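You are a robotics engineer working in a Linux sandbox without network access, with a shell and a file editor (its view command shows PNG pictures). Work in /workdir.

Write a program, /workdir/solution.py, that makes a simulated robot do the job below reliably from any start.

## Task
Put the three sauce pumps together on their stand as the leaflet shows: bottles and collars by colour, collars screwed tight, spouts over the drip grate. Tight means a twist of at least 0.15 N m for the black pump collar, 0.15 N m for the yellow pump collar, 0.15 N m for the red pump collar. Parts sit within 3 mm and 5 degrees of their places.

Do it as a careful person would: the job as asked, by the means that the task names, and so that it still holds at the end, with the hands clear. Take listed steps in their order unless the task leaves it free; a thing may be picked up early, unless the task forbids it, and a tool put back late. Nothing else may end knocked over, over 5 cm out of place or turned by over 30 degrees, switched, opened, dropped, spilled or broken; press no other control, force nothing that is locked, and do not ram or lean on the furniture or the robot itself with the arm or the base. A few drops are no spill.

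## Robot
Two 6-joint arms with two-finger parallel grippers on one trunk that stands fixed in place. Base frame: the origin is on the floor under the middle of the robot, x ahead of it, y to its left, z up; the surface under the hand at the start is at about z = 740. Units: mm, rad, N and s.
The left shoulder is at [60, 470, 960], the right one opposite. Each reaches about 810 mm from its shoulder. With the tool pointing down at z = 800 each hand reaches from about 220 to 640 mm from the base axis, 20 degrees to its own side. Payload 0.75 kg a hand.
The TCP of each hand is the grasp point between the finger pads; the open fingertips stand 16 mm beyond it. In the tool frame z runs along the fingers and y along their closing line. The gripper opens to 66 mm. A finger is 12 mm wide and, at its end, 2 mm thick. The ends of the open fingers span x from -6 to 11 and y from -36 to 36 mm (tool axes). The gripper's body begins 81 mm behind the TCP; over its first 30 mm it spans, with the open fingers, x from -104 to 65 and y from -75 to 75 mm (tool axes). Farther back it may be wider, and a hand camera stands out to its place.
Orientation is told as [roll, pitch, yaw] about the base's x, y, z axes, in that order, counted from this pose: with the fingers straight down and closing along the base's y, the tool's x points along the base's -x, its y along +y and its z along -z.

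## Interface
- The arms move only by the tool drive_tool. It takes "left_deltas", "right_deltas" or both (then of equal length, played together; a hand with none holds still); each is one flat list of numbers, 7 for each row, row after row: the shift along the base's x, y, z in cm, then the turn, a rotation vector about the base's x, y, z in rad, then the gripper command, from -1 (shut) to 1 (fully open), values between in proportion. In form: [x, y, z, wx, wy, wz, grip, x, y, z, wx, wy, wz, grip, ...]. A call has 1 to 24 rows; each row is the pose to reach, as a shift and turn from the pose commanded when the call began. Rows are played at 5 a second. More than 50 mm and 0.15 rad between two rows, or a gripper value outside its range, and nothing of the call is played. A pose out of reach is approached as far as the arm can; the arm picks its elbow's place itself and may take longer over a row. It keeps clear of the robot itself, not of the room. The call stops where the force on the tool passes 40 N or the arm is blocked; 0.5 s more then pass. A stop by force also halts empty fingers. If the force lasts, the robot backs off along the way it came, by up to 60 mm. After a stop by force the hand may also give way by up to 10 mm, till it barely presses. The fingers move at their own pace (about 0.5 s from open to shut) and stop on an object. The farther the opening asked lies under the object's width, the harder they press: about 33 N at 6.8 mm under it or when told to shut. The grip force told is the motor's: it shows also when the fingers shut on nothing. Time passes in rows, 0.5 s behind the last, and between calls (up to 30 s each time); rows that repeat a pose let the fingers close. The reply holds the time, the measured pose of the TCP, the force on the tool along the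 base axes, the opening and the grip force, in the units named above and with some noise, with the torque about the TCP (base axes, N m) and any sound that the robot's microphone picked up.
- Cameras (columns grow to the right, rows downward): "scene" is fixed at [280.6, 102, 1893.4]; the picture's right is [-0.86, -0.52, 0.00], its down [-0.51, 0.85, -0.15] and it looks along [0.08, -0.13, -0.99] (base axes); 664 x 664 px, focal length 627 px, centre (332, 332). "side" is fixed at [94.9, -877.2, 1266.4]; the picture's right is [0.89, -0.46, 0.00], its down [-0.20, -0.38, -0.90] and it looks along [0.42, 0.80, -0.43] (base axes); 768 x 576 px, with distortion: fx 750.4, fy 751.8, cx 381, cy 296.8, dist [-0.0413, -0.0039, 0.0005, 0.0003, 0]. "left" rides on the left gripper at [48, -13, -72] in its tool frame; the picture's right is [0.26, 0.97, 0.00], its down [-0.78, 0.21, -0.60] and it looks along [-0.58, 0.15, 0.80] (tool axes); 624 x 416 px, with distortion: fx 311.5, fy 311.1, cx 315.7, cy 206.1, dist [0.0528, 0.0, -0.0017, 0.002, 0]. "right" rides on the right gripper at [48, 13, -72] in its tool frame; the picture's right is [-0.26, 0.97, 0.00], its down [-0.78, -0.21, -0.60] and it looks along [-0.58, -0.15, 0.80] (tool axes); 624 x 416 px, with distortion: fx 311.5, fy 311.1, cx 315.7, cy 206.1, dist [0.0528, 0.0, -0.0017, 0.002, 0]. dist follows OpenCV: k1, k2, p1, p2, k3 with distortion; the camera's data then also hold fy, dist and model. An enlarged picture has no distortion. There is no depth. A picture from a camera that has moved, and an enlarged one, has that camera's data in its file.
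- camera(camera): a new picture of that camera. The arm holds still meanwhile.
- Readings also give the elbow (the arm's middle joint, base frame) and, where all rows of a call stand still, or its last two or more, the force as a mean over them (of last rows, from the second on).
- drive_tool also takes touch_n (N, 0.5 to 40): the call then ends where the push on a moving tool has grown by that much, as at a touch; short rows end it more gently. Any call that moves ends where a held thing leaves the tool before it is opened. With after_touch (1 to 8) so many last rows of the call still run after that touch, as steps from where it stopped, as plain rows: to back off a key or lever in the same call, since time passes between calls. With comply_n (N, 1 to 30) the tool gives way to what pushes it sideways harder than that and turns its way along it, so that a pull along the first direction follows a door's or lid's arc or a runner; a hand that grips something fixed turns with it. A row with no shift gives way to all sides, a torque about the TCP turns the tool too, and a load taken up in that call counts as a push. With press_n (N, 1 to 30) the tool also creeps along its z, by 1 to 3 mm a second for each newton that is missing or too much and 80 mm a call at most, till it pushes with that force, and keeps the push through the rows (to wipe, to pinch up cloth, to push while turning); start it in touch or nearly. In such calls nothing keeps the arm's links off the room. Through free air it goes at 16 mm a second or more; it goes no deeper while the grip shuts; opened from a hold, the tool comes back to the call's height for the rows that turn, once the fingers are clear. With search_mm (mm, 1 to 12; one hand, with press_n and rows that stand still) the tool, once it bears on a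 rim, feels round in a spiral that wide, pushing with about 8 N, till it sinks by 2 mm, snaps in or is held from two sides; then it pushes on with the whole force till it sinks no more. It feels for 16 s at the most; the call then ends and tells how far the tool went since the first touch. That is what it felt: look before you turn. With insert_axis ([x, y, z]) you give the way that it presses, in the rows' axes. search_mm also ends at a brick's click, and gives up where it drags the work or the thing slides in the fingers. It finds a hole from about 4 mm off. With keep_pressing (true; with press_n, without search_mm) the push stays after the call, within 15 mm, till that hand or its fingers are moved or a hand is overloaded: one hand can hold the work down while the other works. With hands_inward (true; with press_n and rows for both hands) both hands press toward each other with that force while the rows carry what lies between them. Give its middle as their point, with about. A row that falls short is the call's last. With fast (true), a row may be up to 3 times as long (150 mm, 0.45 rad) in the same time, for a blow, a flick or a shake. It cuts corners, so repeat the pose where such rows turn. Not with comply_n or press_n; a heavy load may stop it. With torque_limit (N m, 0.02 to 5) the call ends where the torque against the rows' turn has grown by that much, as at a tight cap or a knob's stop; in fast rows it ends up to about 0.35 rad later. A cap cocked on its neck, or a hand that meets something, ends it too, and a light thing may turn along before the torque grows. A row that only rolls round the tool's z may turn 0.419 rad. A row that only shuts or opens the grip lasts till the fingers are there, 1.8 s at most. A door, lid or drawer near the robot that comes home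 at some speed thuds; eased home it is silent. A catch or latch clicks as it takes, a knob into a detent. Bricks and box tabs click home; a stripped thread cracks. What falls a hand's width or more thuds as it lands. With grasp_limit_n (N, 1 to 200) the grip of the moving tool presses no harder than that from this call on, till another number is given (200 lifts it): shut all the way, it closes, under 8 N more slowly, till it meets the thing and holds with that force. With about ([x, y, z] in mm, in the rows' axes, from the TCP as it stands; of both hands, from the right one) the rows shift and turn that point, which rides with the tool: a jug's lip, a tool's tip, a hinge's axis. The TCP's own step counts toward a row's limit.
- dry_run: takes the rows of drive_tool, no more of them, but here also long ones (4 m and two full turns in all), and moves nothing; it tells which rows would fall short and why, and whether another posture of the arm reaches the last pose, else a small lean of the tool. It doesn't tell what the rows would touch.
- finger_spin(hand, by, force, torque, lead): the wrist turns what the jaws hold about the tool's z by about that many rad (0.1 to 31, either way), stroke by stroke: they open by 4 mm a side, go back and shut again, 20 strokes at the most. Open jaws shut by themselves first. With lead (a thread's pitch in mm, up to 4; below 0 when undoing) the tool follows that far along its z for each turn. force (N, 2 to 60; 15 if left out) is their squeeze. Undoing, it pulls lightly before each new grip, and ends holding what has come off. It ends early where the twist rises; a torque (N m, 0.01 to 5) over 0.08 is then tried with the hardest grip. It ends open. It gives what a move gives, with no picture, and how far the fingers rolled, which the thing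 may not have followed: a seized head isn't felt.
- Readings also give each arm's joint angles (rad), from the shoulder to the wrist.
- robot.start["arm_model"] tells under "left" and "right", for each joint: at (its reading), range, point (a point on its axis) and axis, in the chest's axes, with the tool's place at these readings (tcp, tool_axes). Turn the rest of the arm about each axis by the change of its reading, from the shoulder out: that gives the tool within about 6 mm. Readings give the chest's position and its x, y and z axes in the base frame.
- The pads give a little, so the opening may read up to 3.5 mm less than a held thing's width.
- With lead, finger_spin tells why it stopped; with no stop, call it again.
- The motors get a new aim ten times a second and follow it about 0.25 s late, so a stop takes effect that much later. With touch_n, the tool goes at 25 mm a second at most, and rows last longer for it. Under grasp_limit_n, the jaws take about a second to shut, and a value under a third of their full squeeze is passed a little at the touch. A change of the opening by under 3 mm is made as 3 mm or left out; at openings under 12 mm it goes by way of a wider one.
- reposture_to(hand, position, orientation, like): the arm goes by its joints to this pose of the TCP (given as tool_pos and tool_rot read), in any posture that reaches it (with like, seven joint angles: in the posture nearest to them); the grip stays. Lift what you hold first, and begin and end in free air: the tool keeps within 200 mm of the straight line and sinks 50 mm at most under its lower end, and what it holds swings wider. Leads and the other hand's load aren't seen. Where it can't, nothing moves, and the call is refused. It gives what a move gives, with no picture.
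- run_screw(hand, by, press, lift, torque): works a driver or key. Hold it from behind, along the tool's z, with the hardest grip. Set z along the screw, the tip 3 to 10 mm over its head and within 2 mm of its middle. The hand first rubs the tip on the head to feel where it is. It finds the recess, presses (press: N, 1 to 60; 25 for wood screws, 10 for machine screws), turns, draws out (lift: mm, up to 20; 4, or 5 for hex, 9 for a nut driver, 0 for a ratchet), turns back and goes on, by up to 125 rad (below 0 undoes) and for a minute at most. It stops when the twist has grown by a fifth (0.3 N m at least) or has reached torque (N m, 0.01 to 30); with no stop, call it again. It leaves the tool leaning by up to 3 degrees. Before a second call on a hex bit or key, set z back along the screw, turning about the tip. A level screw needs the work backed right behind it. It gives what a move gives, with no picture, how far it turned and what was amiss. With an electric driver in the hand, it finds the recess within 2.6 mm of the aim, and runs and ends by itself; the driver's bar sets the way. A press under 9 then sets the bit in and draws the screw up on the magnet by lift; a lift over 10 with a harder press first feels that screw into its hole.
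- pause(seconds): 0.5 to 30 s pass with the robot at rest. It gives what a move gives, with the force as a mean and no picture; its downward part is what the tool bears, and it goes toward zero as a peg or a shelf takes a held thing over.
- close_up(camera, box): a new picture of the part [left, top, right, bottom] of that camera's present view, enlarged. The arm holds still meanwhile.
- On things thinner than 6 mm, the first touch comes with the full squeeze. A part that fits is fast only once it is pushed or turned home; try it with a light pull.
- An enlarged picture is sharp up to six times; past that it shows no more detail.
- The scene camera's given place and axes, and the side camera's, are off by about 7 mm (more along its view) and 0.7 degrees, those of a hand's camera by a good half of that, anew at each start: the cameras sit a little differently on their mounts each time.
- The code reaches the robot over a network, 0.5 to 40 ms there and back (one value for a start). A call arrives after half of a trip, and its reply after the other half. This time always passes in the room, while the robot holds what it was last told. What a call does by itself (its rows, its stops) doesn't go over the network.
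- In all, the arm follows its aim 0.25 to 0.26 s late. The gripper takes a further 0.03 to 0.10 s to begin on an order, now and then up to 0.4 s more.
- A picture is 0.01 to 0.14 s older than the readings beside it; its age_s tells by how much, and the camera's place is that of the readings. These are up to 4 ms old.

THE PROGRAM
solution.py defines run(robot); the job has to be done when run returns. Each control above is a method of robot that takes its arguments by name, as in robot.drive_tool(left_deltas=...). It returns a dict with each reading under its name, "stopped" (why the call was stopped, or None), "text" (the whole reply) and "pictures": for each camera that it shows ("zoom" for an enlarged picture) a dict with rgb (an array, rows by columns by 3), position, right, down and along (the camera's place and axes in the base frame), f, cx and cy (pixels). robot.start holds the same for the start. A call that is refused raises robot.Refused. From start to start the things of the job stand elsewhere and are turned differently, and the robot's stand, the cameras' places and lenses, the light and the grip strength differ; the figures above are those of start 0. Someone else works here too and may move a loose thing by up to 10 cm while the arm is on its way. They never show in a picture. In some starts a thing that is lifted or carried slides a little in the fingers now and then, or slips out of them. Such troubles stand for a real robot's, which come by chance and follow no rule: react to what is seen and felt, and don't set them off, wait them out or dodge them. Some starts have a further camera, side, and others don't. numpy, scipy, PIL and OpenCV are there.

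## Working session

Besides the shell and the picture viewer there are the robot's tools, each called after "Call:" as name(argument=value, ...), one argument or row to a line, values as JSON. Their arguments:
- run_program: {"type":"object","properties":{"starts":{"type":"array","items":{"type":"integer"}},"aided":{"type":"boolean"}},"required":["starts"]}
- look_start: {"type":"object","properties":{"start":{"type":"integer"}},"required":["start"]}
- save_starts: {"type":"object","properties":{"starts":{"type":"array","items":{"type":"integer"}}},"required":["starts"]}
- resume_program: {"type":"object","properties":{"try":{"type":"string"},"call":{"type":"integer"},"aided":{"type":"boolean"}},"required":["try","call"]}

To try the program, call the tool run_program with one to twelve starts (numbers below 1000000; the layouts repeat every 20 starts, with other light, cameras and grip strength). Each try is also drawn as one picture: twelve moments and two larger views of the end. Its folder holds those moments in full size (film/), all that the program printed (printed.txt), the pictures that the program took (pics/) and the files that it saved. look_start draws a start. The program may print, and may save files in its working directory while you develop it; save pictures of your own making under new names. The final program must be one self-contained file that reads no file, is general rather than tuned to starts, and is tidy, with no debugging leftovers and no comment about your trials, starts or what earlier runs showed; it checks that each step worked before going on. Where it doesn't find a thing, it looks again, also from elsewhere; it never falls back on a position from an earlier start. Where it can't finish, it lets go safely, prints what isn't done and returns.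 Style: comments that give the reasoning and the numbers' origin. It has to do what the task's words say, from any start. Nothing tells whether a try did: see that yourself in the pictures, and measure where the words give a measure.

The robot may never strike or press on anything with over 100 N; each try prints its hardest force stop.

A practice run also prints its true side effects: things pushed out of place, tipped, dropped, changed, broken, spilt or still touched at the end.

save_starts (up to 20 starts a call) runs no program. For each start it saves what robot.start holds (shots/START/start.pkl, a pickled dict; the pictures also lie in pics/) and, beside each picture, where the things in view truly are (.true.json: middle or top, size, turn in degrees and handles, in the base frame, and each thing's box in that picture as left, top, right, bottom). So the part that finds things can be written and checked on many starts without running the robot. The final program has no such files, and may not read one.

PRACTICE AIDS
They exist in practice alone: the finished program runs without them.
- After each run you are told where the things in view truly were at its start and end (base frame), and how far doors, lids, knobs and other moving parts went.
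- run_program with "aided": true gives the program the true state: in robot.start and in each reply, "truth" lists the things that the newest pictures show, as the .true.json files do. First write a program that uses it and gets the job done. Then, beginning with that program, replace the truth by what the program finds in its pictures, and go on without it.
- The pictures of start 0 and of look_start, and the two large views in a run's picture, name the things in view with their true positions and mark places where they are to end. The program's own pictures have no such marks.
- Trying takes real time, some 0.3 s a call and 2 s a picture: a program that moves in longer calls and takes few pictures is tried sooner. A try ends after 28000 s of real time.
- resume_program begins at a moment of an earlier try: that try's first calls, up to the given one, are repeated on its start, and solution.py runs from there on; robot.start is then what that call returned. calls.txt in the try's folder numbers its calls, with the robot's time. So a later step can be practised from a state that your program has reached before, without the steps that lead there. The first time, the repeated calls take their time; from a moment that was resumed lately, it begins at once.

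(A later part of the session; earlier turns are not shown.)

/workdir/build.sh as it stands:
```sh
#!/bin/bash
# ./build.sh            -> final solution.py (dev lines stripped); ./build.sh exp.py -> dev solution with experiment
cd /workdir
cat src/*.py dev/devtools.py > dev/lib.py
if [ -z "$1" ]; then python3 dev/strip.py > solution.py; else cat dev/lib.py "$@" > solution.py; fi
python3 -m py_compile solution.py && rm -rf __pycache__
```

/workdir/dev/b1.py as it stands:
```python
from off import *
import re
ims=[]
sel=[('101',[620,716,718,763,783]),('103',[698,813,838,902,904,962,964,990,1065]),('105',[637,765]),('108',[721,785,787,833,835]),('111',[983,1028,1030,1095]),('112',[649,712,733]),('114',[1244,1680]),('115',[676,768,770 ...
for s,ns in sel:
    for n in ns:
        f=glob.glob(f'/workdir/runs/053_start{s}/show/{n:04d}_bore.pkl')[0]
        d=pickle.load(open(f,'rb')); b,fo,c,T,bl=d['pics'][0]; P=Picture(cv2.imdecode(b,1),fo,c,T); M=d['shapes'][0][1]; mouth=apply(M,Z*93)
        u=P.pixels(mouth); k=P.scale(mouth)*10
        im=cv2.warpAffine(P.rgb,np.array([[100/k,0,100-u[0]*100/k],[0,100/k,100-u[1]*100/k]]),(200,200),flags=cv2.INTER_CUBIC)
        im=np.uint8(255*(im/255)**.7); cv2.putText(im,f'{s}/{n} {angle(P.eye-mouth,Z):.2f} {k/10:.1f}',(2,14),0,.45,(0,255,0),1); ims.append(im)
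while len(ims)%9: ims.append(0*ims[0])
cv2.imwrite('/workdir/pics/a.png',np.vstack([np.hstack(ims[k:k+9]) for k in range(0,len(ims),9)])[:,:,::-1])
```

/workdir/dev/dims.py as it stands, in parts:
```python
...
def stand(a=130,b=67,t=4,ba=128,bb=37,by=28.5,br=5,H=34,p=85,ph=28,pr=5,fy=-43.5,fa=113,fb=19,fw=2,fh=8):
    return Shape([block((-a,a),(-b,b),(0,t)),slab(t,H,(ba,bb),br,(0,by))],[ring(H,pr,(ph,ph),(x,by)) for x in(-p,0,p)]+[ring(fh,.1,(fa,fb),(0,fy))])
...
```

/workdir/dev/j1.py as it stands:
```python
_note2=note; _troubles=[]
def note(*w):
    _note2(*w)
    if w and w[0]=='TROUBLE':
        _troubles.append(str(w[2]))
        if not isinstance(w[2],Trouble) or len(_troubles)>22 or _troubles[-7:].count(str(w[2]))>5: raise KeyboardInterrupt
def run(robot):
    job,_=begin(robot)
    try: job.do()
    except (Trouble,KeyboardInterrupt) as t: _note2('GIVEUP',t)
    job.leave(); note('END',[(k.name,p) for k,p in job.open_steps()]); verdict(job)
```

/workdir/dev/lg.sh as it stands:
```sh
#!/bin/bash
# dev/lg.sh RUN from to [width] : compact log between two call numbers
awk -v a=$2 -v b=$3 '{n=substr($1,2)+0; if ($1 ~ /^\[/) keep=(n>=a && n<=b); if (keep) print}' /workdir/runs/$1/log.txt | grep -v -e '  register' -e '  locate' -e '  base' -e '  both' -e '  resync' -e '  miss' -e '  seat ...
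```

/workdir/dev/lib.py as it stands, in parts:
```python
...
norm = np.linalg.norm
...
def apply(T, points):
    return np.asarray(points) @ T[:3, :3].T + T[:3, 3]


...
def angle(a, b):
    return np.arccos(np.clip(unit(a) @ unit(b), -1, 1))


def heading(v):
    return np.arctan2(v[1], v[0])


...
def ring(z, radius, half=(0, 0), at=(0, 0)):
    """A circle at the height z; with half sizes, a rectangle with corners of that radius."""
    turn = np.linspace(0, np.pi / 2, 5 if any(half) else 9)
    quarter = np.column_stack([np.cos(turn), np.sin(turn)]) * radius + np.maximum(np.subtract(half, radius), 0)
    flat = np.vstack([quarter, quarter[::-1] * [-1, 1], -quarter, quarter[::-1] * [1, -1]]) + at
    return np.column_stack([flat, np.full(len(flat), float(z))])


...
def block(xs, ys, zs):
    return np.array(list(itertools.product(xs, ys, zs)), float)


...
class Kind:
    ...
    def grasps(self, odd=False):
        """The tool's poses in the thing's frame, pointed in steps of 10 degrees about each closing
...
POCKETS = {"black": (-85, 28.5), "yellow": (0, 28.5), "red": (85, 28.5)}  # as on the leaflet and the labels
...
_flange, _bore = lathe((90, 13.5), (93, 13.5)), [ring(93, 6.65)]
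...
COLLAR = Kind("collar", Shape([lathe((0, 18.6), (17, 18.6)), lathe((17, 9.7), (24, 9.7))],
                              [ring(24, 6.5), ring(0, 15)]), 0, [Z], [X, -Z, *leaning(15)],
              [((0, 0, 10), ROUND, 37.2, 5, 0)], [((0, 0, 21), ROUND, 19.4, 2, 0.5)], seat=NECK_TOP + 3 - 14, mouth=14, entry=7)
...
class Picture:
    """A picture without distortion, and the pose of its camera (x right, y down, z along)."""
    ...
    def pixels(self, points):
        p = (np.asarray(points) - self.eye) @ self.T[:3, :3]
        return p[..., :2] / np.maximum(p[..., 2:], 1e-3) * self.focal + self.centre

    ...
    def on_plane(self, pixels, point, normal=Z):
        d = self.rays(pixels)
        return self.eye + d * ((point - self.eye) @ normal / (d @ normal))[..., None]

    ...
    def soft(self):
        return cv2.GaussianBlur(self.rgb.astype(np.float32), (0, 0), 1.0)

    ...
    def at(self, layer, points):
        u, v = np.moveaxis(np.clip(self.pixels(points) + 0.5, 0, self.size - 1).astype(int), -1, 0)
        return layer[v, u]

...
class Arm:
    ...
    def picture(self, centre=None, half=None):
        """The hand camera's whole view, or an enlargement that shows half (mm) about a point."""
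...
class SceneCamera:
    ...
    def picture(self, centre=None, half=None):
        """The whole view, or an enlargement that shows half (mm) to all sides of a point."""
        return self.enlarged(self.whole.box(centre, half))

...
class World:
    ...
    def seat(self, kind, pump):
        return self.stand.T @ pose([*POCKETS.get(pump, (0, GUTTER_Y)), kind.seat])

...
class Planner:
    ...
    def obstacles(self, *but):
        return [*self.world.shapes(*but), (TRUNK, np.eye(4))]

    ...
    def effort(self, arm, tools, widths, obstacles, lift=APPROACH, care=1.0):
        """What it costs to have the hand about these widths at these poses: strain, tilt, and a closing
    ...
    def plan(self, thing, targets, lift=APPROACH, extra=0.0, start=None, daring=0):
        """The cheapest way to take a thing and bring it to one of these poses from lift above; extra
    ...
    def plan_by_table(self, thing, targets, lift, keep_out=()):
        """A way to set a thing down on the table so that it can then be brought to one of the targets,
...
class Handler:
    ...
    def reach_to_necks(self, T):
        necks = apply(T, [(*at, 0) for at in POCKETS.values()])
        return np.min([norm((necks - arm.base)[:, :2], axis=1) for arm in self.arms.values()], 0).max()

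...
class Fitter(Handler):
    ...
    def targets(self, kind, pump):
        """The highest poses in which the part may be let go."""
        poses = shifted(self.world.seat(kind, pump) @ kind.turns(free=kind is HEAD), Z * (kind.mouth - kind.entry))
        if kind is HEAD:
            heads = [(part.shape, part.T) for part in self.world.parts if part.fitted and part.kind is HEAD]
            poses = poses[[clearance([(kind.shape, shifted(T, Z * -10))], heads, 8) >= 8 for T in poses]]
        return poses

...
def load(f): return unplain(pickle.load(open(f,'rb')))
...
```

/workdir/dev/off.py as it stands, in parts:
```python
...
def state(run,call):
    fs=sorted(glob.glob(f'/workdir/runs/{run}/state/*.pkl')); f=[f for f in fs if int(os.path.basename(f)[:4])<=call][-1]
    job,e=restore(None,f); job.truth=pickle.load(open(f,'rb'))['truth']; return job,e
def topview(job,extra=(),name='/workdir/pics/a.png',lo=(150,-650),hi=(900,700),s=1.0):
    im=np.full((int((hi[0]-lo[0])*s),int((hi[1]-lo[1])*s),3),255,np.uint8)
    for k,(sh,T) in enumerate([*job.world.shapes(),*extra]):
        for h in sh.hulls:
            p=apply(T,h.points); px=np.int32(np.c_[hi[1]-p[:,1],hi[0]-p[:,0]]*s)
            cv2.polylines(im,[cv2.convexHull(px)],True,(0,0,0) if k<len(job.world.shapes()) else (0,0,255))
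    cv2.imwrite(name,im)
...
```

```bash
cd /workdir; ./build.sh dev/j1.py; cd dev; cat off.py | head -40; python3 b1.py
```

```text
import sys,glob; sys.path.insert(0,'/workdir/dev')
from lib import *
import lib
lib.note=lambda *a:None
def state(run,call):
    fs=sorted(glob.glob(f'/workdir/runs/{run}/state/*.pkl')); f=[f for f in fs if int(os.path.basename(f)[:4])<=call][-1]
    job,e=restore(None,f); job.truth=pickle.load(open(f,'rb'))['truth']; return job,e
def topview(job,extra=(),name='/workdir/pics/a.png',lo=(150,-650),hi=(900,700),s=1.0):
    im=np.full((int((hi[0]-lo[0])*s),int((hi[1]-lo[1])*s),3),255,np.uint8)
    for k,(sh,T) in enumerate([*job.world.shapes(),*extra]):
        for h in sh.hulls:
            p=apply(T,h.points); px=np.int32(np.c_[hi[1]-p[:,1],hi[0]-p[:,0]]*s)
            cv2.polylines(im,[cv2.convexHull(px)],True,(0,0,0) if k<len(job.world.shapes()) else (0,0,255))
    cv2.imwrite(name,im)
LAYOUTS=[f'050_start{40+k}' for k in range(10)]+[f'049_start{30+k}' for k in range(10)]
def truthname(t): return {'stand':'sauce stand','gutter':'drip gutter','grate':'drip grate','bottle':f'{t.colour} sauce bottle','collar':f'{t.colour} pump collar'}.get(t.kind.name,'pump '+t.kind.name)
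def compare(job,truth):
    out=[]
    w=job.world; off=None
    for t in [w.stand,*w.parts]:
        c=[i for i in truth if i['name']==truthname(t)]
        if t.T is None: out.append((t.name,'lost')); continue
        if not c: continue
        i=min(c,key=lambda i:norm(np.subtract(i['centre'],t.middle)[:2])); d=np.subtract(i['centre'],t.middle); tilt=np.degrees(angle(t.T[:3,2],Z))
        if t.kind is SPRING: tilt=min(tilt,180-tilt); i=dict(i,tilt=min(i['tilt'],180-i['tilt']))
        if norm(d[:2])>22 or abs(d[2])>7 or abs(tilt-i['tilt'])>14: out.append((t.name,np.round(d).tolist(),round(tilt),i['tilt'],round(float(t.score),2)))
    return out
LOOKS=[f'051_start{k}' for k in (60,61,62,65,67,69,73,74,75,77)]
def unpack(p):
    b,f,c,T,bl=p; return Picture(cv2.imdecode(b,1),f,c,T.copy(),[(ALLSHAPES[i],M) for i,M in bl])
def looks(run):
    job,_=state(run,999); d=pickle.load(open(f'/workdir/runs/{run}/looks.pkl','rb')); return job,d
def tile(ims,cols,size=(312,208),name='/workdir/pics/a.png'):
    ims=[cv2.resize(i if i.ndim==3 else np.dstack([i]*3),size,interpolation=cv2.INTER_AREA) for i in ims]
    while len(ims)%cols: ims.append(0*ims[0])
    cv2.imwrite(name,np.vstack([np.hstack(ims[k:k+cols]) for k in range(0,len(ims),cols)])[:,:,::-1])
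```

View /workdir/pics/a.png

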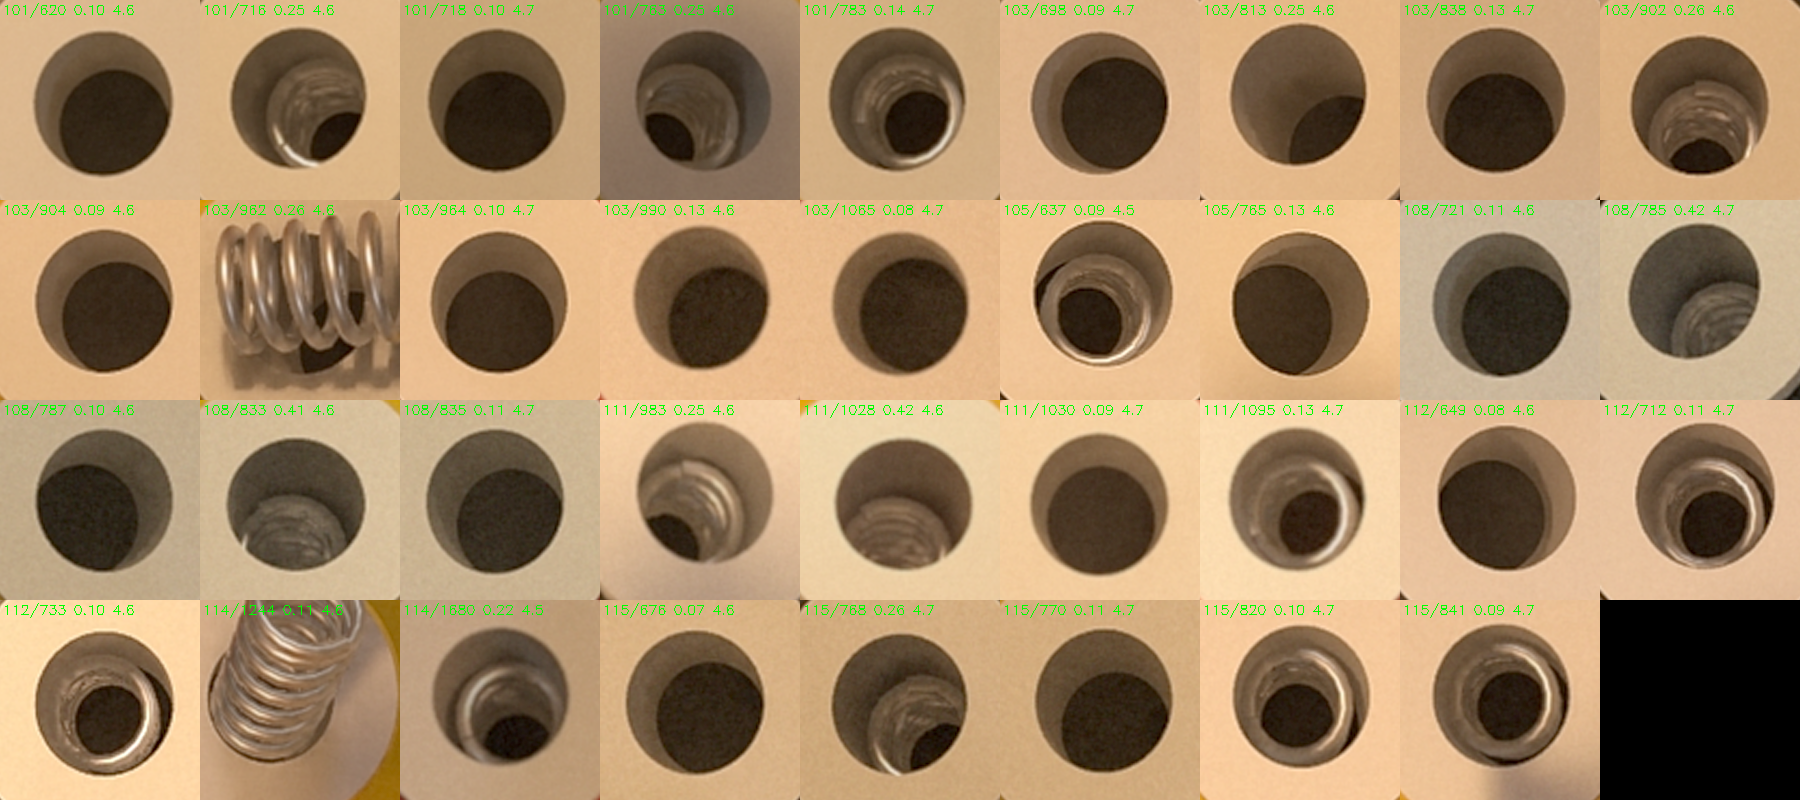

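```bash
cd /workdir/dev; cat > b2.py <<'E'
from off import *
def floor_shown(picture, mouth):
    cells = np.arange(-8, 8, 0.2)
    floor = mouth + block(cells, cells, [-33]).reshape(len(cells), -1, 3)
    through = norm(picture.on_plane(picture.pixels(floor), mouth) - mouth, axis=-1) < 6.65
    level = picture.at(picture.soft.mean(2), floor) + 5
    dark = through & (level < 1.3 * np.percentile(level[through], 8))
    rad_ = lambda m: 0.2 * cv2.distanceTransform(np.pad(np.uint8(m),1), cv2.DIST_L2, 5).max()
    dark=cv2.medianBlur(np.uint8(dark),5)
    flange=np.median(picture.at(picture.soft.mean(2), mouth+ring(0,10)))+5
    return rad_(dark), rad_(through & (norm(floor - mouth + 33 * Z, axis=-1) < 6.65)), rad_(through & (norm(floor - mouth + 33 * Z, axis=-1) < 4.3)), np.percentile(level[through], 8)/flange
for f in sorted(glob.glob('/workdir/runs/053_start*/show/*_bore.pkl')):
    d=pickle.load(open(f,'rb')); b,fo,c,T,bl=d['pics'][0]; P=Picture(cv2.imdecode(b,1),fo,c,T); M=d['shapes'][0][1]; mouth=apply(M,Z*93)
    l=angle(P.eye-mouth,Z)
    if l<0.24 or '0962' in f: print(f.split('start')[1][:3],f[-13:-9],'%.2f'%l,np.array(floor_shown(P,mouth)),end=' | ')
E
python3 b2.py
```

```text
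101 0620 0.10 [5.55 5.83 4.32 0.12] | 101 0718 0.10 [5.47 5.83 4.32 0.11] | 101 0783 0.14 [3.2  5.2  4.04 0.09] | 101 0846 0.13 [1.96 5.32 4.12 0.08] | 101 0886 0.24 [1.6  3.48 2.32 0.3 ] | 101 0914 0.13 [2.2  5.27 4.12 0.08] | 101 0940 0.24 [1.6  3.48 2.32 0.27] | 101 1008 0.13 [2.2  5.39 4.12 0.08] | 101 1076 0.14 [2.   5.11 3.95 0.08] | 101 1149 0.12 [2.   5.39 4.23 0.08] | 101 1189 0.10 [2.2  5.71 4.32 0.08] | 101 1223 0.10 [2.8  5.71 4.32 0.08] | 101 1251 0.12 [2.04 5.4  4.2  0.08] | 103 0698 0.09 [4.92 6.11 4.32 0.12] | 103 0838 0.13 [4.6  5.35 4.12 0.11] | 103 0904 0.09 [5.91 6.07 4.32 0.14] | 103 0962 0.26 [1.   3.08 1.96 0.13] | 103 0964 0.10 [5.71 5.8  4.32 0.13] | 103 0990 0.13 [5.19 5.39 4.12 0.13] | 103 1015 0.07 [5.28 6.15 4.32 0.14] | 103 1065 0.08 [4.15 6.15 4.32 0.13] | 103 1107 0.11 [5.67 5.71 4.32 0.13] | 104 1613 0.11 [4.95 5.63 4.32 0.13] | 104 1668 0.10 [5.63 5.71 4.32 0.18] | 104 1718 0.10 [5.07 5.79 4.32 0.13] | 105 0586 0.09 [4.95 5.91 4.32 0.12] | 105 0637 0.09 [3.4  5.91 4.32 0.09] | 105 0639 0.10 [5.6  5.8  4.32 0.13] | 105 0765 0.13 [5.15 5.27 4.12 0.14] | 106 0591 0.11 [5.63 5.55 4.32 0.14] | 106 0640 0.20 [2.28 4.04 2.88 0.09] | 106 0642 0.10 [5.68 5.83 4.32 0.13] | 106 0741 0.20 [3.8  4.15 3.   0.13] | 106 0791 0.12 [4.32 5.43 4.23 0.11] | 106 0879 0.22 [2.32 3.92 2.72 0.13] | 108 0721 0.11 [5.04 5.67 4.32 0.12] | 108 0787 0.10 [5.55 5.71 4.32 0.13] | 108 0835 0.11 [5.67 5.67 4.32 0.15] | 111 0935 0.04 [6.27 6.59 4.32 0.14] | 111 0985 0.10 [5.23 5.8  4.32 0.14] | 111 1030 0.09 [6.11 5.91 4.32 0.16] | 111 1095 0.13 [3.04 5.23 4.08 0.1 ] | 112 0649 0.08 [5.11 6.11 4.32 0.13] | 112 0712 0.11 [3.48 5.67 4.32 0.08] | 112 0733 0.10 [3.52 5.79 4.32 0.1 ] | 112 0872 0.13 [2.12 5.23 4.08 0.09] | 114 1127 0.10 [5.6  5.79 4.32 0.16] | 114 1177 0.11 [5.67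 5.71 4.32 0.15] | 114 1244 0.11 [1.6  5.51 4.32 0.66] | 114 1249 0.12 [4.92 5.39 4.15 0.14] | 114 1680 0.22 [2.4  3.8  2.6  0.08] | 115 0676 0.07 [4.84 6.27 4.32 0.12] | 115 0770 0.11 [5.4  5.6  4.32 0.12] | 115 0820 0.10 [3.36 5.6  4.32 0.08] | 115 0841 0.09 [3.52 6.11 4.32 0.09] | 115 0977 0.10 [2.36 5.71 4.32 0.08] | 115 1057 0.13 [2.04 5.23 4.08 0.08] | 
```

```bash
cd /workdir/dev; cat > b2.py <<'E'
from off import *
def floor_shown(picture, mouth,k):
    cells = np.arange(-9, 9, 0.2)
    floor = mouth + block(cells, cells, [-33]).reshape(len(cells), -1, 3)
    through = norm(picture.on_plane(picture.pixels(floor), mouth) - mouth, axis=-1) < 7
    level = cv2.medianBlur(picture.at(picture.soft.mean(2), floor),5) + 5
    dark = through & (level < k * np.percentile(level[through], 10))
    return 0.2 * cv2.distanceTransform(np.pad(np.uint8(dark),1), cv2.DIST_L2, 5).max()
IN='101 0783|105 0637|111 1095|112 0712|112 0733|115 0820|115 0841'.split('|')
R={}
for f in sorted(glob.glob('/workdir/runs/053_start*/show/*_bore.pkl')):
    d=pickle.load(open(f,'rb')); b,fo,c,T,bl=d['pics'][0]; P=Picture(cv2.imdecode(b,1),fo,c,T); M=d['shapes'][0][1]; mouth=apply(M,Z*93)
    l=angle(P.eye-mouth,Z); key=f.split('start')[1][:3]+' '+f[-13:-9]
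    if l<0.16 or key=='103 0962':
        v=[floor_shown(P,mouth,k) for k in (1.3,1.45,1.6,1.75,1.9)]
        g='in' if key in IN else 'other' if key in('114 1244','103 0962') else 'stacked' if v[0]<3 else 'empty'
        R.setdefault(g,[]).append(v)
for g,v in R.items(): print(g,len(v),np.min(v,0),np.max(v,0))
E
python3 b2.py
```

```text
empty 31 [4.35 4.99 5.11 5.19 5.23] [6.31 6.43 6.43 6.55 6.64]
in 7 [3.08 3.24 3.28 3.36 3.4 ] [3.52 3.64 3.72 3.76 3.8 ]
stacked 11 [2.04 2.04 2.12 2.2  2.2 ] [2.8  2.8  2.8  2.92 3.  ]
other 2 [1.2  1.28 1.28 1.32 1.4 ] [2.92 4.2  4.88 5.   5.55]
```

```bash
cd /workdir; for s in 105 108 111 104; do grep -e '  tie' -e '\] look ' runs/053_start$s/log.txt | awk '/ look /{n=$5" "$6} / tie /{$1="";$2="";$3="";$4=""; print n, $0}' | sed 's/  */ /g' | head -22 | cut -c1-75 | paste - - ; echo; done; sed -n 246,330p src/c_vision.py
```

```text
stand left [-4.77 2.72 -1.25] 0.17 [0. 0. 0.]	stand right [0. 0. 0.] 0.0 [0. 0. 0.]
gutter left [ 5.05 4.24 -3.65] 0.05 [0. 0. 0.]	grate left [-5.12 -3.61 -2.35] 0.22 [ 2.54 -0.96 -0.66]
spring left [-0.5 0.07 0.14] 0.81 [ 2.81 -1.11 -0.59]	stand right [0. 0. 0.] 0.0 [ 0.38 -2.35 -2.92]
black bottle [-4.83 1.15 -4.07] -0.15 [ 2.32 -1.04 -0.54]	yellow bottle [-1.94 -3.15 -1.8 ] 0.01 [ 0.83 -1.08 -1.33]
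red bottle [-0.19 -1.89 -0.16] -0.0 [ 0.83 -1.08 -1.33]	barrel right [1.18 5.85 1.58] 0.15 [ 0.44 -1.41 -2.46]
barrel right [-5.85 3.32 0.48] 0.08 [ 2.68 -1.35 -1.99]	barrel right [ 2.39 8.51 -1.88] 0.1 [ 1.31 -2.25 -0.19]
barrel right [-0.28 7.41 -0.37] 0.22 [ 1.31 -2.25 -0.19]	spring right [-0.27 0.45 1.23] 0.87 [ 1.74 -2.03 -0.89]
spring right [1.1 1.79 3.09] 0.86 [ 0.4 -2.04 -1.93]	spring right [-0.35 -0.18 -1.17] 0.68 [ 1.54 -1.27 0.27]
black collar [-0.87 6.76 -3.45] 0.12 [ 2.39 -0.48 1.82]	yellow collar [ 0.21 6.9 -4.95] 0.11 [ 1.39 -1.02 1.15]
red collar [ 0.68 6.71 -4.96] 0.12 [ 1.24 -0.66 1.61]	head right [ 0.94 3.64 -1.83] 0.11 [ 0.96 -2.06 0.53]
head right [-3.74 1.37 -0.47] 0.08 [ 0.96 -2.06 0.53]	head right [ 4.42 0.94 -1.01] 0.02 [ 0.96 -2.06 0.53]

stand left [-7.91 2.47 -2.08] 0.13 [0. 0. 0.]	stand right [0. 0. 0.] 0.0 [0. 0. 0.]
gutter left [1.74 3.6 0.17] 0.01 [0. 0. 0.]	grate left [-6.85 0.44 3.82] 0.11 [ 1.89 -2.98 -0.72]
grate left [0. 0. 0.] 0.0 [-1.9 -1.85 -0.81]	grate right [0. 0. 0.] 0.0 [ 0.87 -2.34 -1.44]
stand left [0. 0. 0.] 0.0 [-1.68 -2.15 -0.77]	black bottle [ 3.97 -3.9 0.53] -0.08 [-1.68 -2.15 -0.77]
yellow bottle [-0.68 3.58 3.87] -0.01 [ 0.42 -0.88 -0.99]	red bottle [-6.63 -1.88 2.49] 0.07 [ 0.42 -0.88 -0.99]
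barrel right [ 4.45 -0.67 -0.62] 0.12 [-2.06 0.31 -0.67]	barrel right [8.13 7.48 3.82] 0.19 [-2.06 0.31 -0.67]
barrel right [-1.46 1.92 4.95] 0.11 [-2.06 0.31 -0.67]	barrel right [4.05 6.15 0.75] 0.09 [-3.39 -3.38 2.8 ]
barrel right [-4.54 6.98 1.18] 0.14 [-3.39 -3.38 2.8 ]	spring right [ 0.31 -3.16 2.58] 0.68 [-1.49 0.39 0.58]
spring right [ 0.91 -2.58 5.56] 0.79 [-2.02 -1.03 -1.21]	spring right [ 2.48 -1.41 4.42] 0.6 [-2.17 -2.2 -0.7 ]
black collar [-2.01 9.92 0.56] 0.1 [ 0.7 -3.99 1.27]	yellow collar [-2.9 7.68 0.07] 0.08 [ 0.72 -1.33 1.49]
red collar [-3.49 6.48 -0.08] 0.08 [ 1.6 -1.44 1.66]	head right [-0.36 -2.59 0.07] 0.41 [ 0.6 -3.28 0.52]

stand left [ 3.85 -0.28 0.99] 0.27 [0. 0. 0.]	stand right [ 5.88 -2.93 2.65] 0.28 [0. 0. 0.]
gutter left [ 2.43 4.66 -0.01] 0.15 [ 3.85 -0.28 0.99]	grate left [ 2.08 0.46 -1.67] 0.0 [0.35 1.37 1.29]
grate left [0. 0. 0.] 0.0 [0.49 1.13 1.15]	spring right [ 1.23 2.87 -3.2 ] 0.68 [3.04 0.15 3.58]
stand right [0. 0. 0.] 0.0 [4.27 3.01 2.3 ]	black bottle [10.01 0.2 1.17] -0.06 [0.27 2.93 0.2 ]
yellow bottle [ 1.65 -0.32 0.2 ] -0.05 [0.92 1.69 1.47]	red bottle [ 3.3 -3.71 1.98] -0.02 [1.08 2.35 1.37]
barrel right [-0.84 5.18 -2.42] 0.04 [ 1.65 -1.2 1.7 ]	barrel right [ 1.78 11.08 -1.12] 0.22 [ 1.65 -1.2 1.7 ]
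barrel right [ 5.35 6.76 -1.17] 0.21 [ 1.65 -1.2 1.7 ]	barrel right [ 3.58 7.75 -0.63] 0.13 [ 1.65 -1.2 1.7 ]
spring right [ 5.43 -4.43 -4.41] 0.59 [1. 2.61 5.75]	spring right [-1.3 2.54 -3.28] 0.83 [3.98 1.84 6.26]
spring right [ 2.96 4.28 -6.38] 0.7 [ 2.1 -0.5 6.65]	black collar [ 8.99 -0.61 -2.15] 0.07 [-0.73 5.5 2.67]
yellow collar [ 7.58 3.94 -3.14] -0.11 [1.66 0.22 3.86]	red collar [ 8.65 2.31 -3. ] 0.03 [0.07 1.94 3.02]
head right [-2.19 0.38 -5.06] 0.01 [4.39 4.48 6.25]	head right [-2.73 0.78 -5.09] 0.02 [4.39 4.48 6.25]

stand left [-2.57 2.42 1.65] 0.23 [0. 0. 0.]	stand right [0. 0. 0.] 0.0 [0. 0. 0.]
stand left [0. 0. 0.] 0.0 [0. 0. 0.]	gutter left [-0.39 2.46 1.88] 0.01 [0. 0. 0.]
grate left [-5.08 0.86 -0.86] 0.04 [-2.48 -0.05 1.48]	black bottle [1.89 7.22 3.56] 0.0 [-2.64 0.12 0.96]
yellow bottle [-3.48 0.42 2.75] -0.03 [-2.64 0.12 0.96]	red bottle [-4.41 -0.24 3.42] -0.03 [-2.6 -0.37 0.54]
barrel right [1.9 7.29 5.99] 0.11 [-3.55 1.12 -1.73]	barrel right [-0.38 5.95 5.95] 0.02 [-3.55 1.12 -1.73]
barrel right [2.68 5.11 7.63] 0.14 [-3.55 1.12 -1.73]	barrel right [3.01 4.92 7.77] 0.16 [-3.55 1.12 -1.73]
barrel right [4.56 5.36 7.61] 0.08 [-3.55 1.12 -1.73]	barrel right [4.45 5. 7.84] 0.15 [-3.55 1.12 -1.73]
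barrel right [4.27 5.2 7.67] 0.11 [-3.55 1.12 -1.73]	barrel right [1.42 5.56 7.52] 0.13 [-3.55 1.12 -1.73]
barrel right [2.51 5.02 8.26] 0.15 [-3.55 1.12 -1.73]	barrel right [ 1.7 -1.08 7.7 ] 0.55 [-3.55 1.12 -1.73]
barrel right [4.3 5.53 7.39] 0.12 [-3.55 1.12 -1.73]	barrel right [4.68 5.26 7.96] 0.13 [-3.55 1.12 -1.73]
barrel right [0.83 2.9 7.19] 0.1 [-3.55 1.12 -1.73]	barrel right [3.67 5.69 8.12] 0.14 [-3.55 1.12 -1.73]



def search(shape, T, pictures, spread, others=()):
    """A swarm of poses about T closes in on the one whose outline lies best on the edges,
    while the distance at which an edge still counts shrinks. It is given in units of the spread."""
    chance = np.random.default_rng(1)
    middle = apply(T, shape.middle)
    width = max(norm(spread[:3], axis=1).max(), 0.6 * (norm(T[:3, :3].T @ spread[3:], axis=1) * shape.levers).max())
    swarm, lead = chance.normal(size=(700, 6)), np.zeros(6)
    swarm[0] = 0
    for generation, slack in enumerate(np.geomspace(max(width / 3, 0.8), 0.5, 9)):
        if generation % 3 == 0:
            best = stepped(shape, T, spread @ lead)
            views = [(picture, *picture.outline(shape, best, others, 110)) for picture in pictures]
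            unturn = T @ inverse(best)
        steps = swarm @ spread.T
        turns = Rotation.from_rotvec(steps[:, 3:]).as_matrix()
        total, counted = 0, 1e-9
        for picture, points, normals in views:
            rim, middles = (apply(unturn, points) - middle) @ turns.transpose(0, 2, 1), middle + steps[:, None, :3]
            if shape.ribbed:
                total = total + sum(3 * weight * picture.at(picture.striped(middle), middles + size * rim[:, ::3]).sum(1)
                                    for size, weight in PROBES.T)
            else:
                at = np.clip(picture.pixels(middles + rim) + 0.5, 0, picture.size - 1).astype(int)
                worth = np.exp(-0.5 * (np.arange(256) / 4 / min(np.hypot(slack * picture.scale(middle), 0.8), 25)) ** 2)
                total = total + worth[picture.nearest[direction_bins(normals), at[..., 1], at[..., 0]]].sum(1)
            counted += len(points)
        leaders = swarm[np.argsort(0.004 * (swarm**2).sum(1) - total / counted)[:30]]
        lead = leaders[0]
        a, b, c = leaders[np.int_(30 * chance.random((3, 260)) ** 1.5)]
        swarm = np.vstack([leaders, a + 0.6 * (b - c) * chance.random((260, 1))
                           + chance.normal(size=(260, 6)) * chance.random((260, 1)) * 2 * slack / width])
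    return lead


def polish(shape, origin, pictures, spread, others=(), reaches=(1.5, 1.0, 0.7, 0.5, 0.4), doubt=0.0, lead=np.zeros(6)):
    """Least squares on the edges' exact places. Each picture but the first may be off sideways by
    about doubt (mm), and is moved to agree."""
    T, x = stepped(shape, origin, spread @ lead), np.r_[lead, np.zeros(2 * len(pictures))]
    for reach in reaches:
        middle = apply(T, shape.middle)
        normal, right = np.eye(len(x)), -x
        for k, picture in enumerate(pictures):
            points, normals = picture.outline(shape, T, others, 400)
            if len(points) < 12:
                continue
            scale = picture.scale(middle)
            pixels, window = picture.pixels(points), np.hypot(reach * scale, 1.5)
            offsets, clear = picture.offsets(pixels, normals, window)
            slope = np.column_stack([((picture.pixels(points + 0.01 * d) - pixels) * normals).sum(1) for d in np.eye(3)]) * 100
            J = np.zeros((len(points), len(x)))
            J[:, :6] = np.hstack([slope, np.cross(points - middle, slope)]) @ spread
            J[:, 6 + 2 * k:8 + 2 * k] = -doubt * (k > 0) * slope @ picture.T[:3, :2]
            close = 1 / (1 + (2 * offsets / window) ** 2) ** 2
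            # Neighbouring points err together: a picture counts as 30 independent ones,
            # each good to a third of a pixel and to the shape's own blur.
            weight = clear * close * (30 / 400) / (0.33**2 + (shape.blur * scale) ** 2)
            normal, right = normal + J.T @ (J * weight[:, None]), right + J.T @ (weight * offsets)
        step = np.linalg.solve(normal, right)
        x = x + step
        T = stepped(shape, origin, spread @ x[:6])
        for picture, off in zip(pictures, step[6:].reshape(-1, 2)):
            picture.move(pose(picture.T[:3, :2] @ off * doubt))
    return T


def fit(shape, T, pictures, spread, others=()):
    """The pose near T in which the shape best fits the pictures."""
    reach = shape.radius + 2 * norm(spread[:3], axis=1).max() + 8
    pictures = [picture.around(apply(T, shape.middle), reach) for picture in pictures]
    lead = search(shape, T, pictures, spread, others)
    return stepped(shape, T, spread @ lead) if shape.ribbed else polish(shape, T, pictures, spread, others, lead=lead)


def matched(kind, guess, pictures, spread, others):
    """The pose of a loose thing near a guess, and how well it fits close pictures; the worst of
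    them counts most. A coil is found by its stripes, and then exactly by its edges."""
    shapes, T = [kind.shape] * kind.shape.ribbed + [kind.landmark], guess
    for k, shape in enumerate(shapes):
        T = fit(shape, T, pictures, spread * 0.4**k, others)
    scores = [np.mean([picture.evidence(shape, T, others) for shape in shapes]) for picture in pictures]
    return (np.mean(scores) + min(scores)) / 2, T
```

```bash
cd /workdir; dev/lg.sh 053_start114 1680 2100 130 | grep -v -e identify -e '  tie' -e recheck -e width -e survey | head -40; cd dev; cat > t1.py <<'E'
from off import *
job,e=state('053_start114',1680); w=job.world; P=job.planner
print('stand',w.stand.T[:3,3],heading(w.stand.T[:3,0]), job.reach_to_necks(w.stand.T))
for c in POCKETS: print(c, w.seat(COLLAR,c)[:3,3],[round(norm((w.seat(COLLAR,c)[:3,3]-a.base)[:2])) for a in job.arms.values()])
part=[p for p in w.parts if p.name=='black collar'][0]; print(part.T)
t=job.targets(COLLAR,'black')
import time; t0=time.time()
print(P.plan(part,t,27)); pl=P.plan_by_table(part,t,27); print(pl and (pl.arm.hand,pl.target[:3,3],pl.cost),time.time()-t0)
g,wd,own=COLLAR.grasps()
for a in job.arms.values():
    ef=P.effort(a,t@g[:,None],wd[:,None],P.obstacles(part),27); print(a.hand,np.isfinite(ef).any(1).sum(),len(g), np.unique(np.round(np.degrees(np.arccos(-g[np.isfinite(ef).any(1),2,2])))))
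topview(job)
job,e=state('053_start107',999); w=job.world
print('stand',w.stand.T[:3,3],heading(w.stand.T[:3,0]), job.reach_to_necks(w.stand.T), w.front)
topview(job,name='/workdir/pics/b.png')
a,b=cv2.imread('/workdir/pics/a.png'),cv2.imread('/workdir/pics/b.png'); cv2.imwrite('/workdir/pics/a.png',cv2.resize(np.vstack([a,b]),None,fx=.6,fy=.6,interpolation=cv2.INTER_AREA))
E
python3 t1.py; cd ..;  dev/lg.sh 053_start107 0 2100 150 | grep -v -e identify -e '  tie' -e recheck -e width -e survey | grep -e 'stand' -e TROUBLE -e CHECK | head -20
```

```text
[1680] coils red 0.22 [0.42 0.7 0.97]
[1680] CHECKPOINT spring-red 1680
[1680] empty False
[1680] plans [None]
[1685] look black collar left 2 0.48 [567.73 109.17 764.84] [ 0.01 -0.44 0.9 ] [ 1.37 1.59 5.77 1.92 -41.41 81.19]
[1685] tie [-0.91 -1.7 -5.85] 0.7 [6.05 0.1 2.96]
[1685] take black collar left cost -0.21 tool [565.83 108.9 768.33] [ 0.12 -0.22 -0.97] grasp [-0.96 5.45 19.71] 57.2 0.0
[1719] empty False
[1719] plans [None]
[1725] look black collar left 2 0.51 [485.56 187.24 762.68] [-0. -0. 1.] [ 0.32 0.45 2.18 1.16 -1.02 5.61]
[1725] tie [ 0.26 5.93 -2.67] 0.11 [ 5.14 -1.61 0.62]
[1725] take black collar left cost -0.97 tool [486.97 185.81 771.68] [ 0. 0. -1.] grasp [ 1.53 1.29 21. ] 57.2 0.0
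[1763] empty False
[1763] plans [None]
[1769] look black collar left 2 0.51 [484.69 184.55 762.99] [0. 0. 1.] [ 0.09 0.77 2.49 1.21 -0.94 6.33]
[1769] tie [ 0.68 5.78 -2.99] 0.17 [ 5.14 -1.61 0.62]
[1769] take black collar left cost -0.96 tool [486.11 183.14 771.99] [-0. -0. -1.] grasp [ 1.53 1.29 21. ] 57.2 0.0
[1813] empty False
[1813] plans [None]
[1819] look black collar left 2 0.52 [459.09 185.72 762.9 ] [-0. -0. 1.] [ 0.14 0.67 2.42 1.23 -0.81 10.25]
[1819] tie [ 0.59 5.8 -2.9 ] 0.17 [ 5.14 -1.61 0.62]
[1819] take black collar left cost -0.98 tool [460.74 184.59 771.9 ] [ 0. 0. -1.] grasp [ 1.53 1.29 21. ] 57.2 0.0
[1855] empty False
[1855] plans [None]
[1860] look black collar left 2 0.54 [457.87 186.19 762.33] [ 0. -0. 1.] [ 0.09 0.69 1.88 1.16 -0.78 4.88]
[1860] tie [ 0.64 5.82 -2.32] 0.14 [ 5.14 -1.61 0.62]
[1860] take black collar left cost -0.97 tool [459.3 184.78 771.33] [-0. 0. -1.] grasp [ 1.53 1.29 21. ] 57.2 0.0
[1899] empty False
[1899] plans [None]
[1904] look black collar left 2 0.5 [457.42 186.59 762.95] [-0. -0. 1.] [ 0.2 0.53 2.51 1.13 -0.74 8.45]
[1904] tie [ 0.31 5.98 -2.94] 0.09 [ 5.14 -1.61 0.62]
[1904] take black collar left cost -0.97 tool [458.83 185.18 771.95] [ 0. 0. -1.] grasp [ 1.53 1.29 21. ] 57.2 0.0
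[1940] empty False
[1940] plans [None]
[1945] look black collar left 2 0.51 [459.96 185.93 762.71] [-0. 0. 1.] [ 0.21 0.4 2.24 1.15 -0.86 3.31]
[1945] tie [ 0.35 6.18 -2.7 ] 0.14 [ 5.14 -1.61 0.62]
[1945] take black collar left cost -0.97 tool [461.41 184.56 771.72] [ 0. -0. -1.] grasp [ 1.53 1.29 21. ] 57.2 0.0
[1981] empty False
[1981] plans [None]
[1986] look black collar left 2 0.52 [459.68 185.06 762.72] [0. 0. 1.] [ 0.34 0.55 2.25 1.14 -0.89 3.16]
stand [461.14 -67.62 740.02] 2.6997433401667195 571.488753298878
black [ 525.77 -129.73  837.03] [756, 571]
yellow [448.94 -93.38 837.02] [681, 537]
red [372.1  -57.03 837.01] [610, 514]
[[  1.    -0.07   0.03 566.21]
 [  0.07   0.89  -0.45 112.91]
 [ -0.     0.45   0.89 748.33]
 [  0.     0.     0.     1.  ]]
None
('left', array([484.37, 185.33, 750.07]), np.float64(-0.19985930481121117)) 9.757340669631958
left 54 1296 [60. 70.]
right 684 1296 [  0.  10.  20.  30.  40.  50.  60.  70.  80.  90. 100.  nan]
stand [459.82  91.53 740.  ] -0.39402263728207654 624.3832341285088 [[   0.68    0.73    0.    312.12]
 [  -0.73    0.68    0.   -108.12]
 [   0.      0.      1.    740.02]
 [   0.      0.      0.      1.  ]]
[27] CHECKPOINT prepare 27
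[42] look stand left 1 0.77 [472.93 118.16 763.93] [-0. 0. 1.] [ 2.03 0.33 3.96 -0.1 -0.02 -0.31]
[46] look stand right 1 0.87 [470.11 115.78 763.67] [-0. -0. 1.] [-0.7 -2.05 3.65 0.02 -0.01 -0.1 ]
[46] CHECKPOINT take_stock 46
[66] CHECKPOINT above 66
[90] CHECKPOINT in 90
[97] CHECKPOINT gutter-None 97
[115] CHECKPOINT above 115
[136] CHECKPOINT in 136
[143] CHECKPOINT grate-None 143
[143] TROUBLE fit_part there is no room for the stand within the hands' reach ['fit_part', 'advance', 'place_stand', 'stand_place']
[159] TROUBLE fit_part there is no room for the stand within the hands' reach ['fit_part', 'advance', 'place_stand', 'stand_place']
[173] TROUBLE fit_part there is no room for the stand within the hands' reach ['fit_part', 'advance', 'place_stand', 'stand_place']
[187] TROUBLE fit_part there is no room for the stand within the hands' reach ['fit_part', 'advance', 'place_stand', 'stand_place']
[201] TROUBLE fit_part there is no room for the stand within the hands' reach ['fit_part', 'advance', 'place_stand', 'stand_place']
[215] TROUBLE fit_part there is no room for the stand within the hands' reach ['fit_part', 'advance', 'place_stand', 'stand_place']/workdir/dev/t1.py:11: RuntimeWarning: invalid value encountered in arccos
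  ef=P.effort(a,t@g[:,None],wd[:,None],P.obstacles(part),27); print(a.hand,np.isfinite(ef).any(1).sum(),len(g), np.unique(np.round(np.degrees(np.arccos(-g[np.isfinite(ef).any(1),2,2])))))
```

View /workdir/pics/a.png

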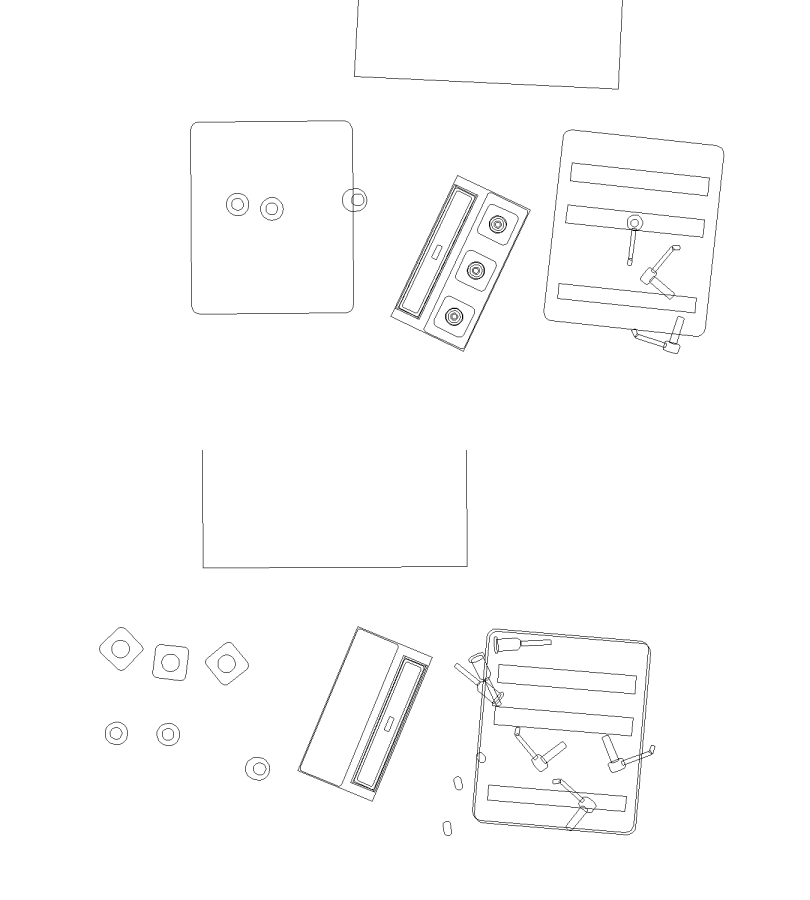

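```bash
cd /workdir; grep survey runs/053_start107/log.txt | head -3 | cut -c1-200; ls runs/053_start107/pics | head -40 | tr '\n' ' '; sed -n 330,403p src/c_vision.py; grep -n "def tiles" -A16 src/e_calibration.py
```

```text
[39 t44 c42] survey stand:0.66 rack:0.55 board:0.42 gutter:0.55 grate:0.76 black bottle:0.54 yellow bottle:0.64 red bottle:0.6 black collar:0.68 yellow collar:0.59 red collar:0.68 barrel:0.59 barrel:0
[159 t223 c57] survey stand:0.0 rack:0.55 board:0.42 black bottle:0.54 yellow bottle:0.64 red bottle:0.6 black collar:0.68 yellow collar:0.59 red collar:0.68 barrel:0.59 barrel:0.56 barrel:0.57 head:0
[173 t228 c61] survey stand:0.0 rack:0.55 board:0.42 black bottle:0.54 yellow bottle:0.64 red bottle:0.6 black collar:0.68 yellow collar:0.59 red collar:0.68 barrel:0.59 barrel:0.56 barrel:0.57 head:0
000_left.json 000_left.png 000_right.json 000_right.png 000_scene.json 000_scene.png 000_side.json 000_side.png 004_zoom.json 004_zoom.png 005_zoom.json 005_zoom.png 009_zoom.json 009_zoom.png 010_zoom.json 010_zoom.png 012_zoom.json 012_zoom.png 013_zoom.json 013_zoom.png 016_zoom.json 016_zoom.png 017_zoom.json 017_zoom.png 019_zoom.json 019_zoom.png 020_zoom.json 020_zoom.png 023_zoom.json 023_zoom.png 024_zoom.json 024_zoom.png 026_zoom.json 026_zoom.png 029_zoom.json 029_zoom.png 030_zoom.json 030_zoom.png 034_zoom.json 034_zoom.png 
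def from_above(pictures, low, high, scale):
    """What pictures from one eye show of a rectangle of the table, as one picture looking
    straight down, in which a flat thing has the same size everywhere."""
    eye, size = pictures[0].eye, np.int_(np.subtract(high, low)[::-1] * scale)
    view = Picture(np.zeros((size[1], size[0], 3), np.uint8), scale * (eye[2] - TABLE), scale * (high - eye[:2])[::-1],
                   pose(eye, frame(-Z, -Y)), pictures[0].blockers)
    for picture in pictures:
        corners = np.float32([[0, 0], [1, 0], [1, 1], [0, 1]]) * picture.size * 0.2 + picture.size * 0.4
        H = cv2.getPerspectiveTransform(np.float32(corners), np.float32(view.pixels(eye + picture.rays(corners))))
        shrink = picture.scale(np.r_[np.add(low, high) / 2, TABLE]) / scale
        source = cv2.GaussianBlur(picture.rgb, (0, 0), 0.4 * shrink) if shrink > 1.5 else picture.rgb
        covered = cv2.warpPerspective(np.ones(source.shape[:2], np.uint8), H, size, flags=cv2.INTER_NEAREST) > 0
        view.rgb[covered] = cv2.warpPerspective(source, H, size, flags=cv2.INTER_CUBIC, borderMode=cv2.BORDER_REPLICATE)[covered]
    colours = view.rgb[::5, ::5].reshape(-1, 3)
    view.white = np.median(colours[colours[:, 2] >= np.percentile(colours[colours[:, 0] > 0, 2], 65)], 0) + 4.0
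    return view


def resting(kind, up, at, step, all_round=False):
    """The kind's poses on the table with its middle at a place, turned in steps of this angle
    (all round, or until they look the same again)."""
    R = frame(up, Y if abs(unit(up)[1]) < 0.9 else X).T
    middle = np.r_[at, TABLE - ((kind.shape.corners - kind.shape.middle) @ R[2]).min()]
    period = 2 * np.pi / (kind.symmetry or 1e9) if abs(R[2, 2]) > 0.999 and not all_round else 2 * np.pi
    return [pose(middle - rz(yaw) @ R @ kind.shape.middle, rz(yaw) @ R)
            for yaw in np.linspace(0, period, 1 + int(period / step), endpoint=False)]


def spot(view, kind, tint, rests, at, half, count):
    """For each rest, the likeliest poses of a kind within half (mm) of a place in a view from
    above, with their scores: its outline is slid over the edges in steps of 2 mm."""
    centre = np.r_[at, TABLE]
    scale = view.scale(centre)
    cells, spare = int(half / 2), int(kind.shape.radius * 0.65) + 6
    grid = np.arange(-cells - spare, cells + spare + 1) * 2.0
    part = view.around(centre, grid[-1])
    u, v = np.clip(np.int_(part.pixels(centre)[:, None] + grid * scale + 0.5), 0, part.size[:, None] - 1)
    worth = np.uint8(250 * np.exp(-0.5 * (np.arange(256) / 4 / scale / 1.6) ** 2))
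    # In a tangle of edges anything fits, so part of what fits by chance is taken off.
    maps = [np.int16(m) - 0.6 * cv2.GaussianBlur(m, (0, 0), 3.5) for m in worth[part.nearest[:, v[:, None], u]]]
    off_colour = ~part.tinted(tint, np.stack(np.meshgrid(u, v), -1))
    if off_colour.mean() > 0.999:
        return []
    if kind.shape.ribbed:
        maps = [250 * part.striped(centre)[v[:, None], u]]
    windows = np.lib.stride_tricks.sliding_window_view(np.int16([*maps, off_colour]), (2 * cells + 1,) * 2, (1, 2))
    origin, found = view.pixels(centre), []

    def cells_of(pixels):
        return np.clip(np.round((pixels - origin) / scale / 2).astype(int) + spare, 0, 2 * spare).T[::-1]

    for rest in rests:
        poses = resting(kind, rest, at, 4.5 / kind.shape.radius)
        best, which = np.full(windows.shape[-2:], -1.0), np.zeros(windows.shape[-2:], int)
        for k, T in enumerate(poses):
            points, along = kind.shape.outline(apply(inverse(T), view.eye), 64 if kind.shape.radius < 100 else 110)
            pixels, ahead = view.pixels(apply(T, [points, points + 0.1 * along]))
            if kind.shape.ribbed:
                middle = view.pixels(apply(T, kind.shape.middle))
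                score = sum(weight * windows[(0, *cells_of(middle + size * (pixels - middle)))].mean(0) for size, weight in PROBES.T) / 250
            else:
                bins = direction_bins((ahead - pixels)[:, ::-1] * [1, -1])
                score = windows[(bins, *cells_of(pixels))].sum(0, dtype=np.int16) / (250 * len(points))
            if tint != "any":
                score -= 0.5 * windows[(BINS, *cells_of(view.pixels(apply(T, kind.shape.core))))].mean(0)
            which[score > best], best = k, np.maximum(best, score)
        rows, columns = np.nonzero(best == cv2.dilate(best, np.ones((7, 7))))
        for k in np.argsort(-best[rows, columns])[:count]:
            T = poses[which[rows[k], columns[k]]]
            middle = apply(T, kind.shape.middle)
            moved = view.on_plane(view.pixels(middle) + 2 * scale * (np.array([columns[k], rows[k]]) - cells), middle)
            found.append((best[rows[k], columns[k]], shifted(T, moved - middle)))
    return found
21:    def tiles(self, low, high):
22-        """Fourfold enlargements that cover a rectangle of the table."""
23-        xs, ys = np.meshgrid(*np.linspace(low, high, 30).T)
24-        pixels = self.whole.pixels(np.column_stack([xs.ravel(), ys.ravel(), np.full(xs.size, TABLE + 30)]))
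25-        size = self.whole.size / 4
26-        return [self.enlarged(np.r_[cell * size, (cell + 1) * size].tolist())
27-                for cell in np.unique(pixels[self.whole.inside(pixels)] // size, axis=0)]
28-
29-
30-def grey(rgb):
31-    return cv2.normalize(cv2.cvtColor(rgb, cv2.COLOR_RGB2GRAY), None, 0, 255, cv2.NORM_MINMAX)
32-
33-
34-def find_leaflet(picture):
35-    """The middle of the densest cluster of corners behind the parts: that is the print."""
36-    corners = cv2.goodFeaturesToTrack(grey(picture.rgb), 1500, 0.02, 3).reshape(-1, 2)
37-    points = picture.on_plane(corners, Z * (TABLE + 100))
```

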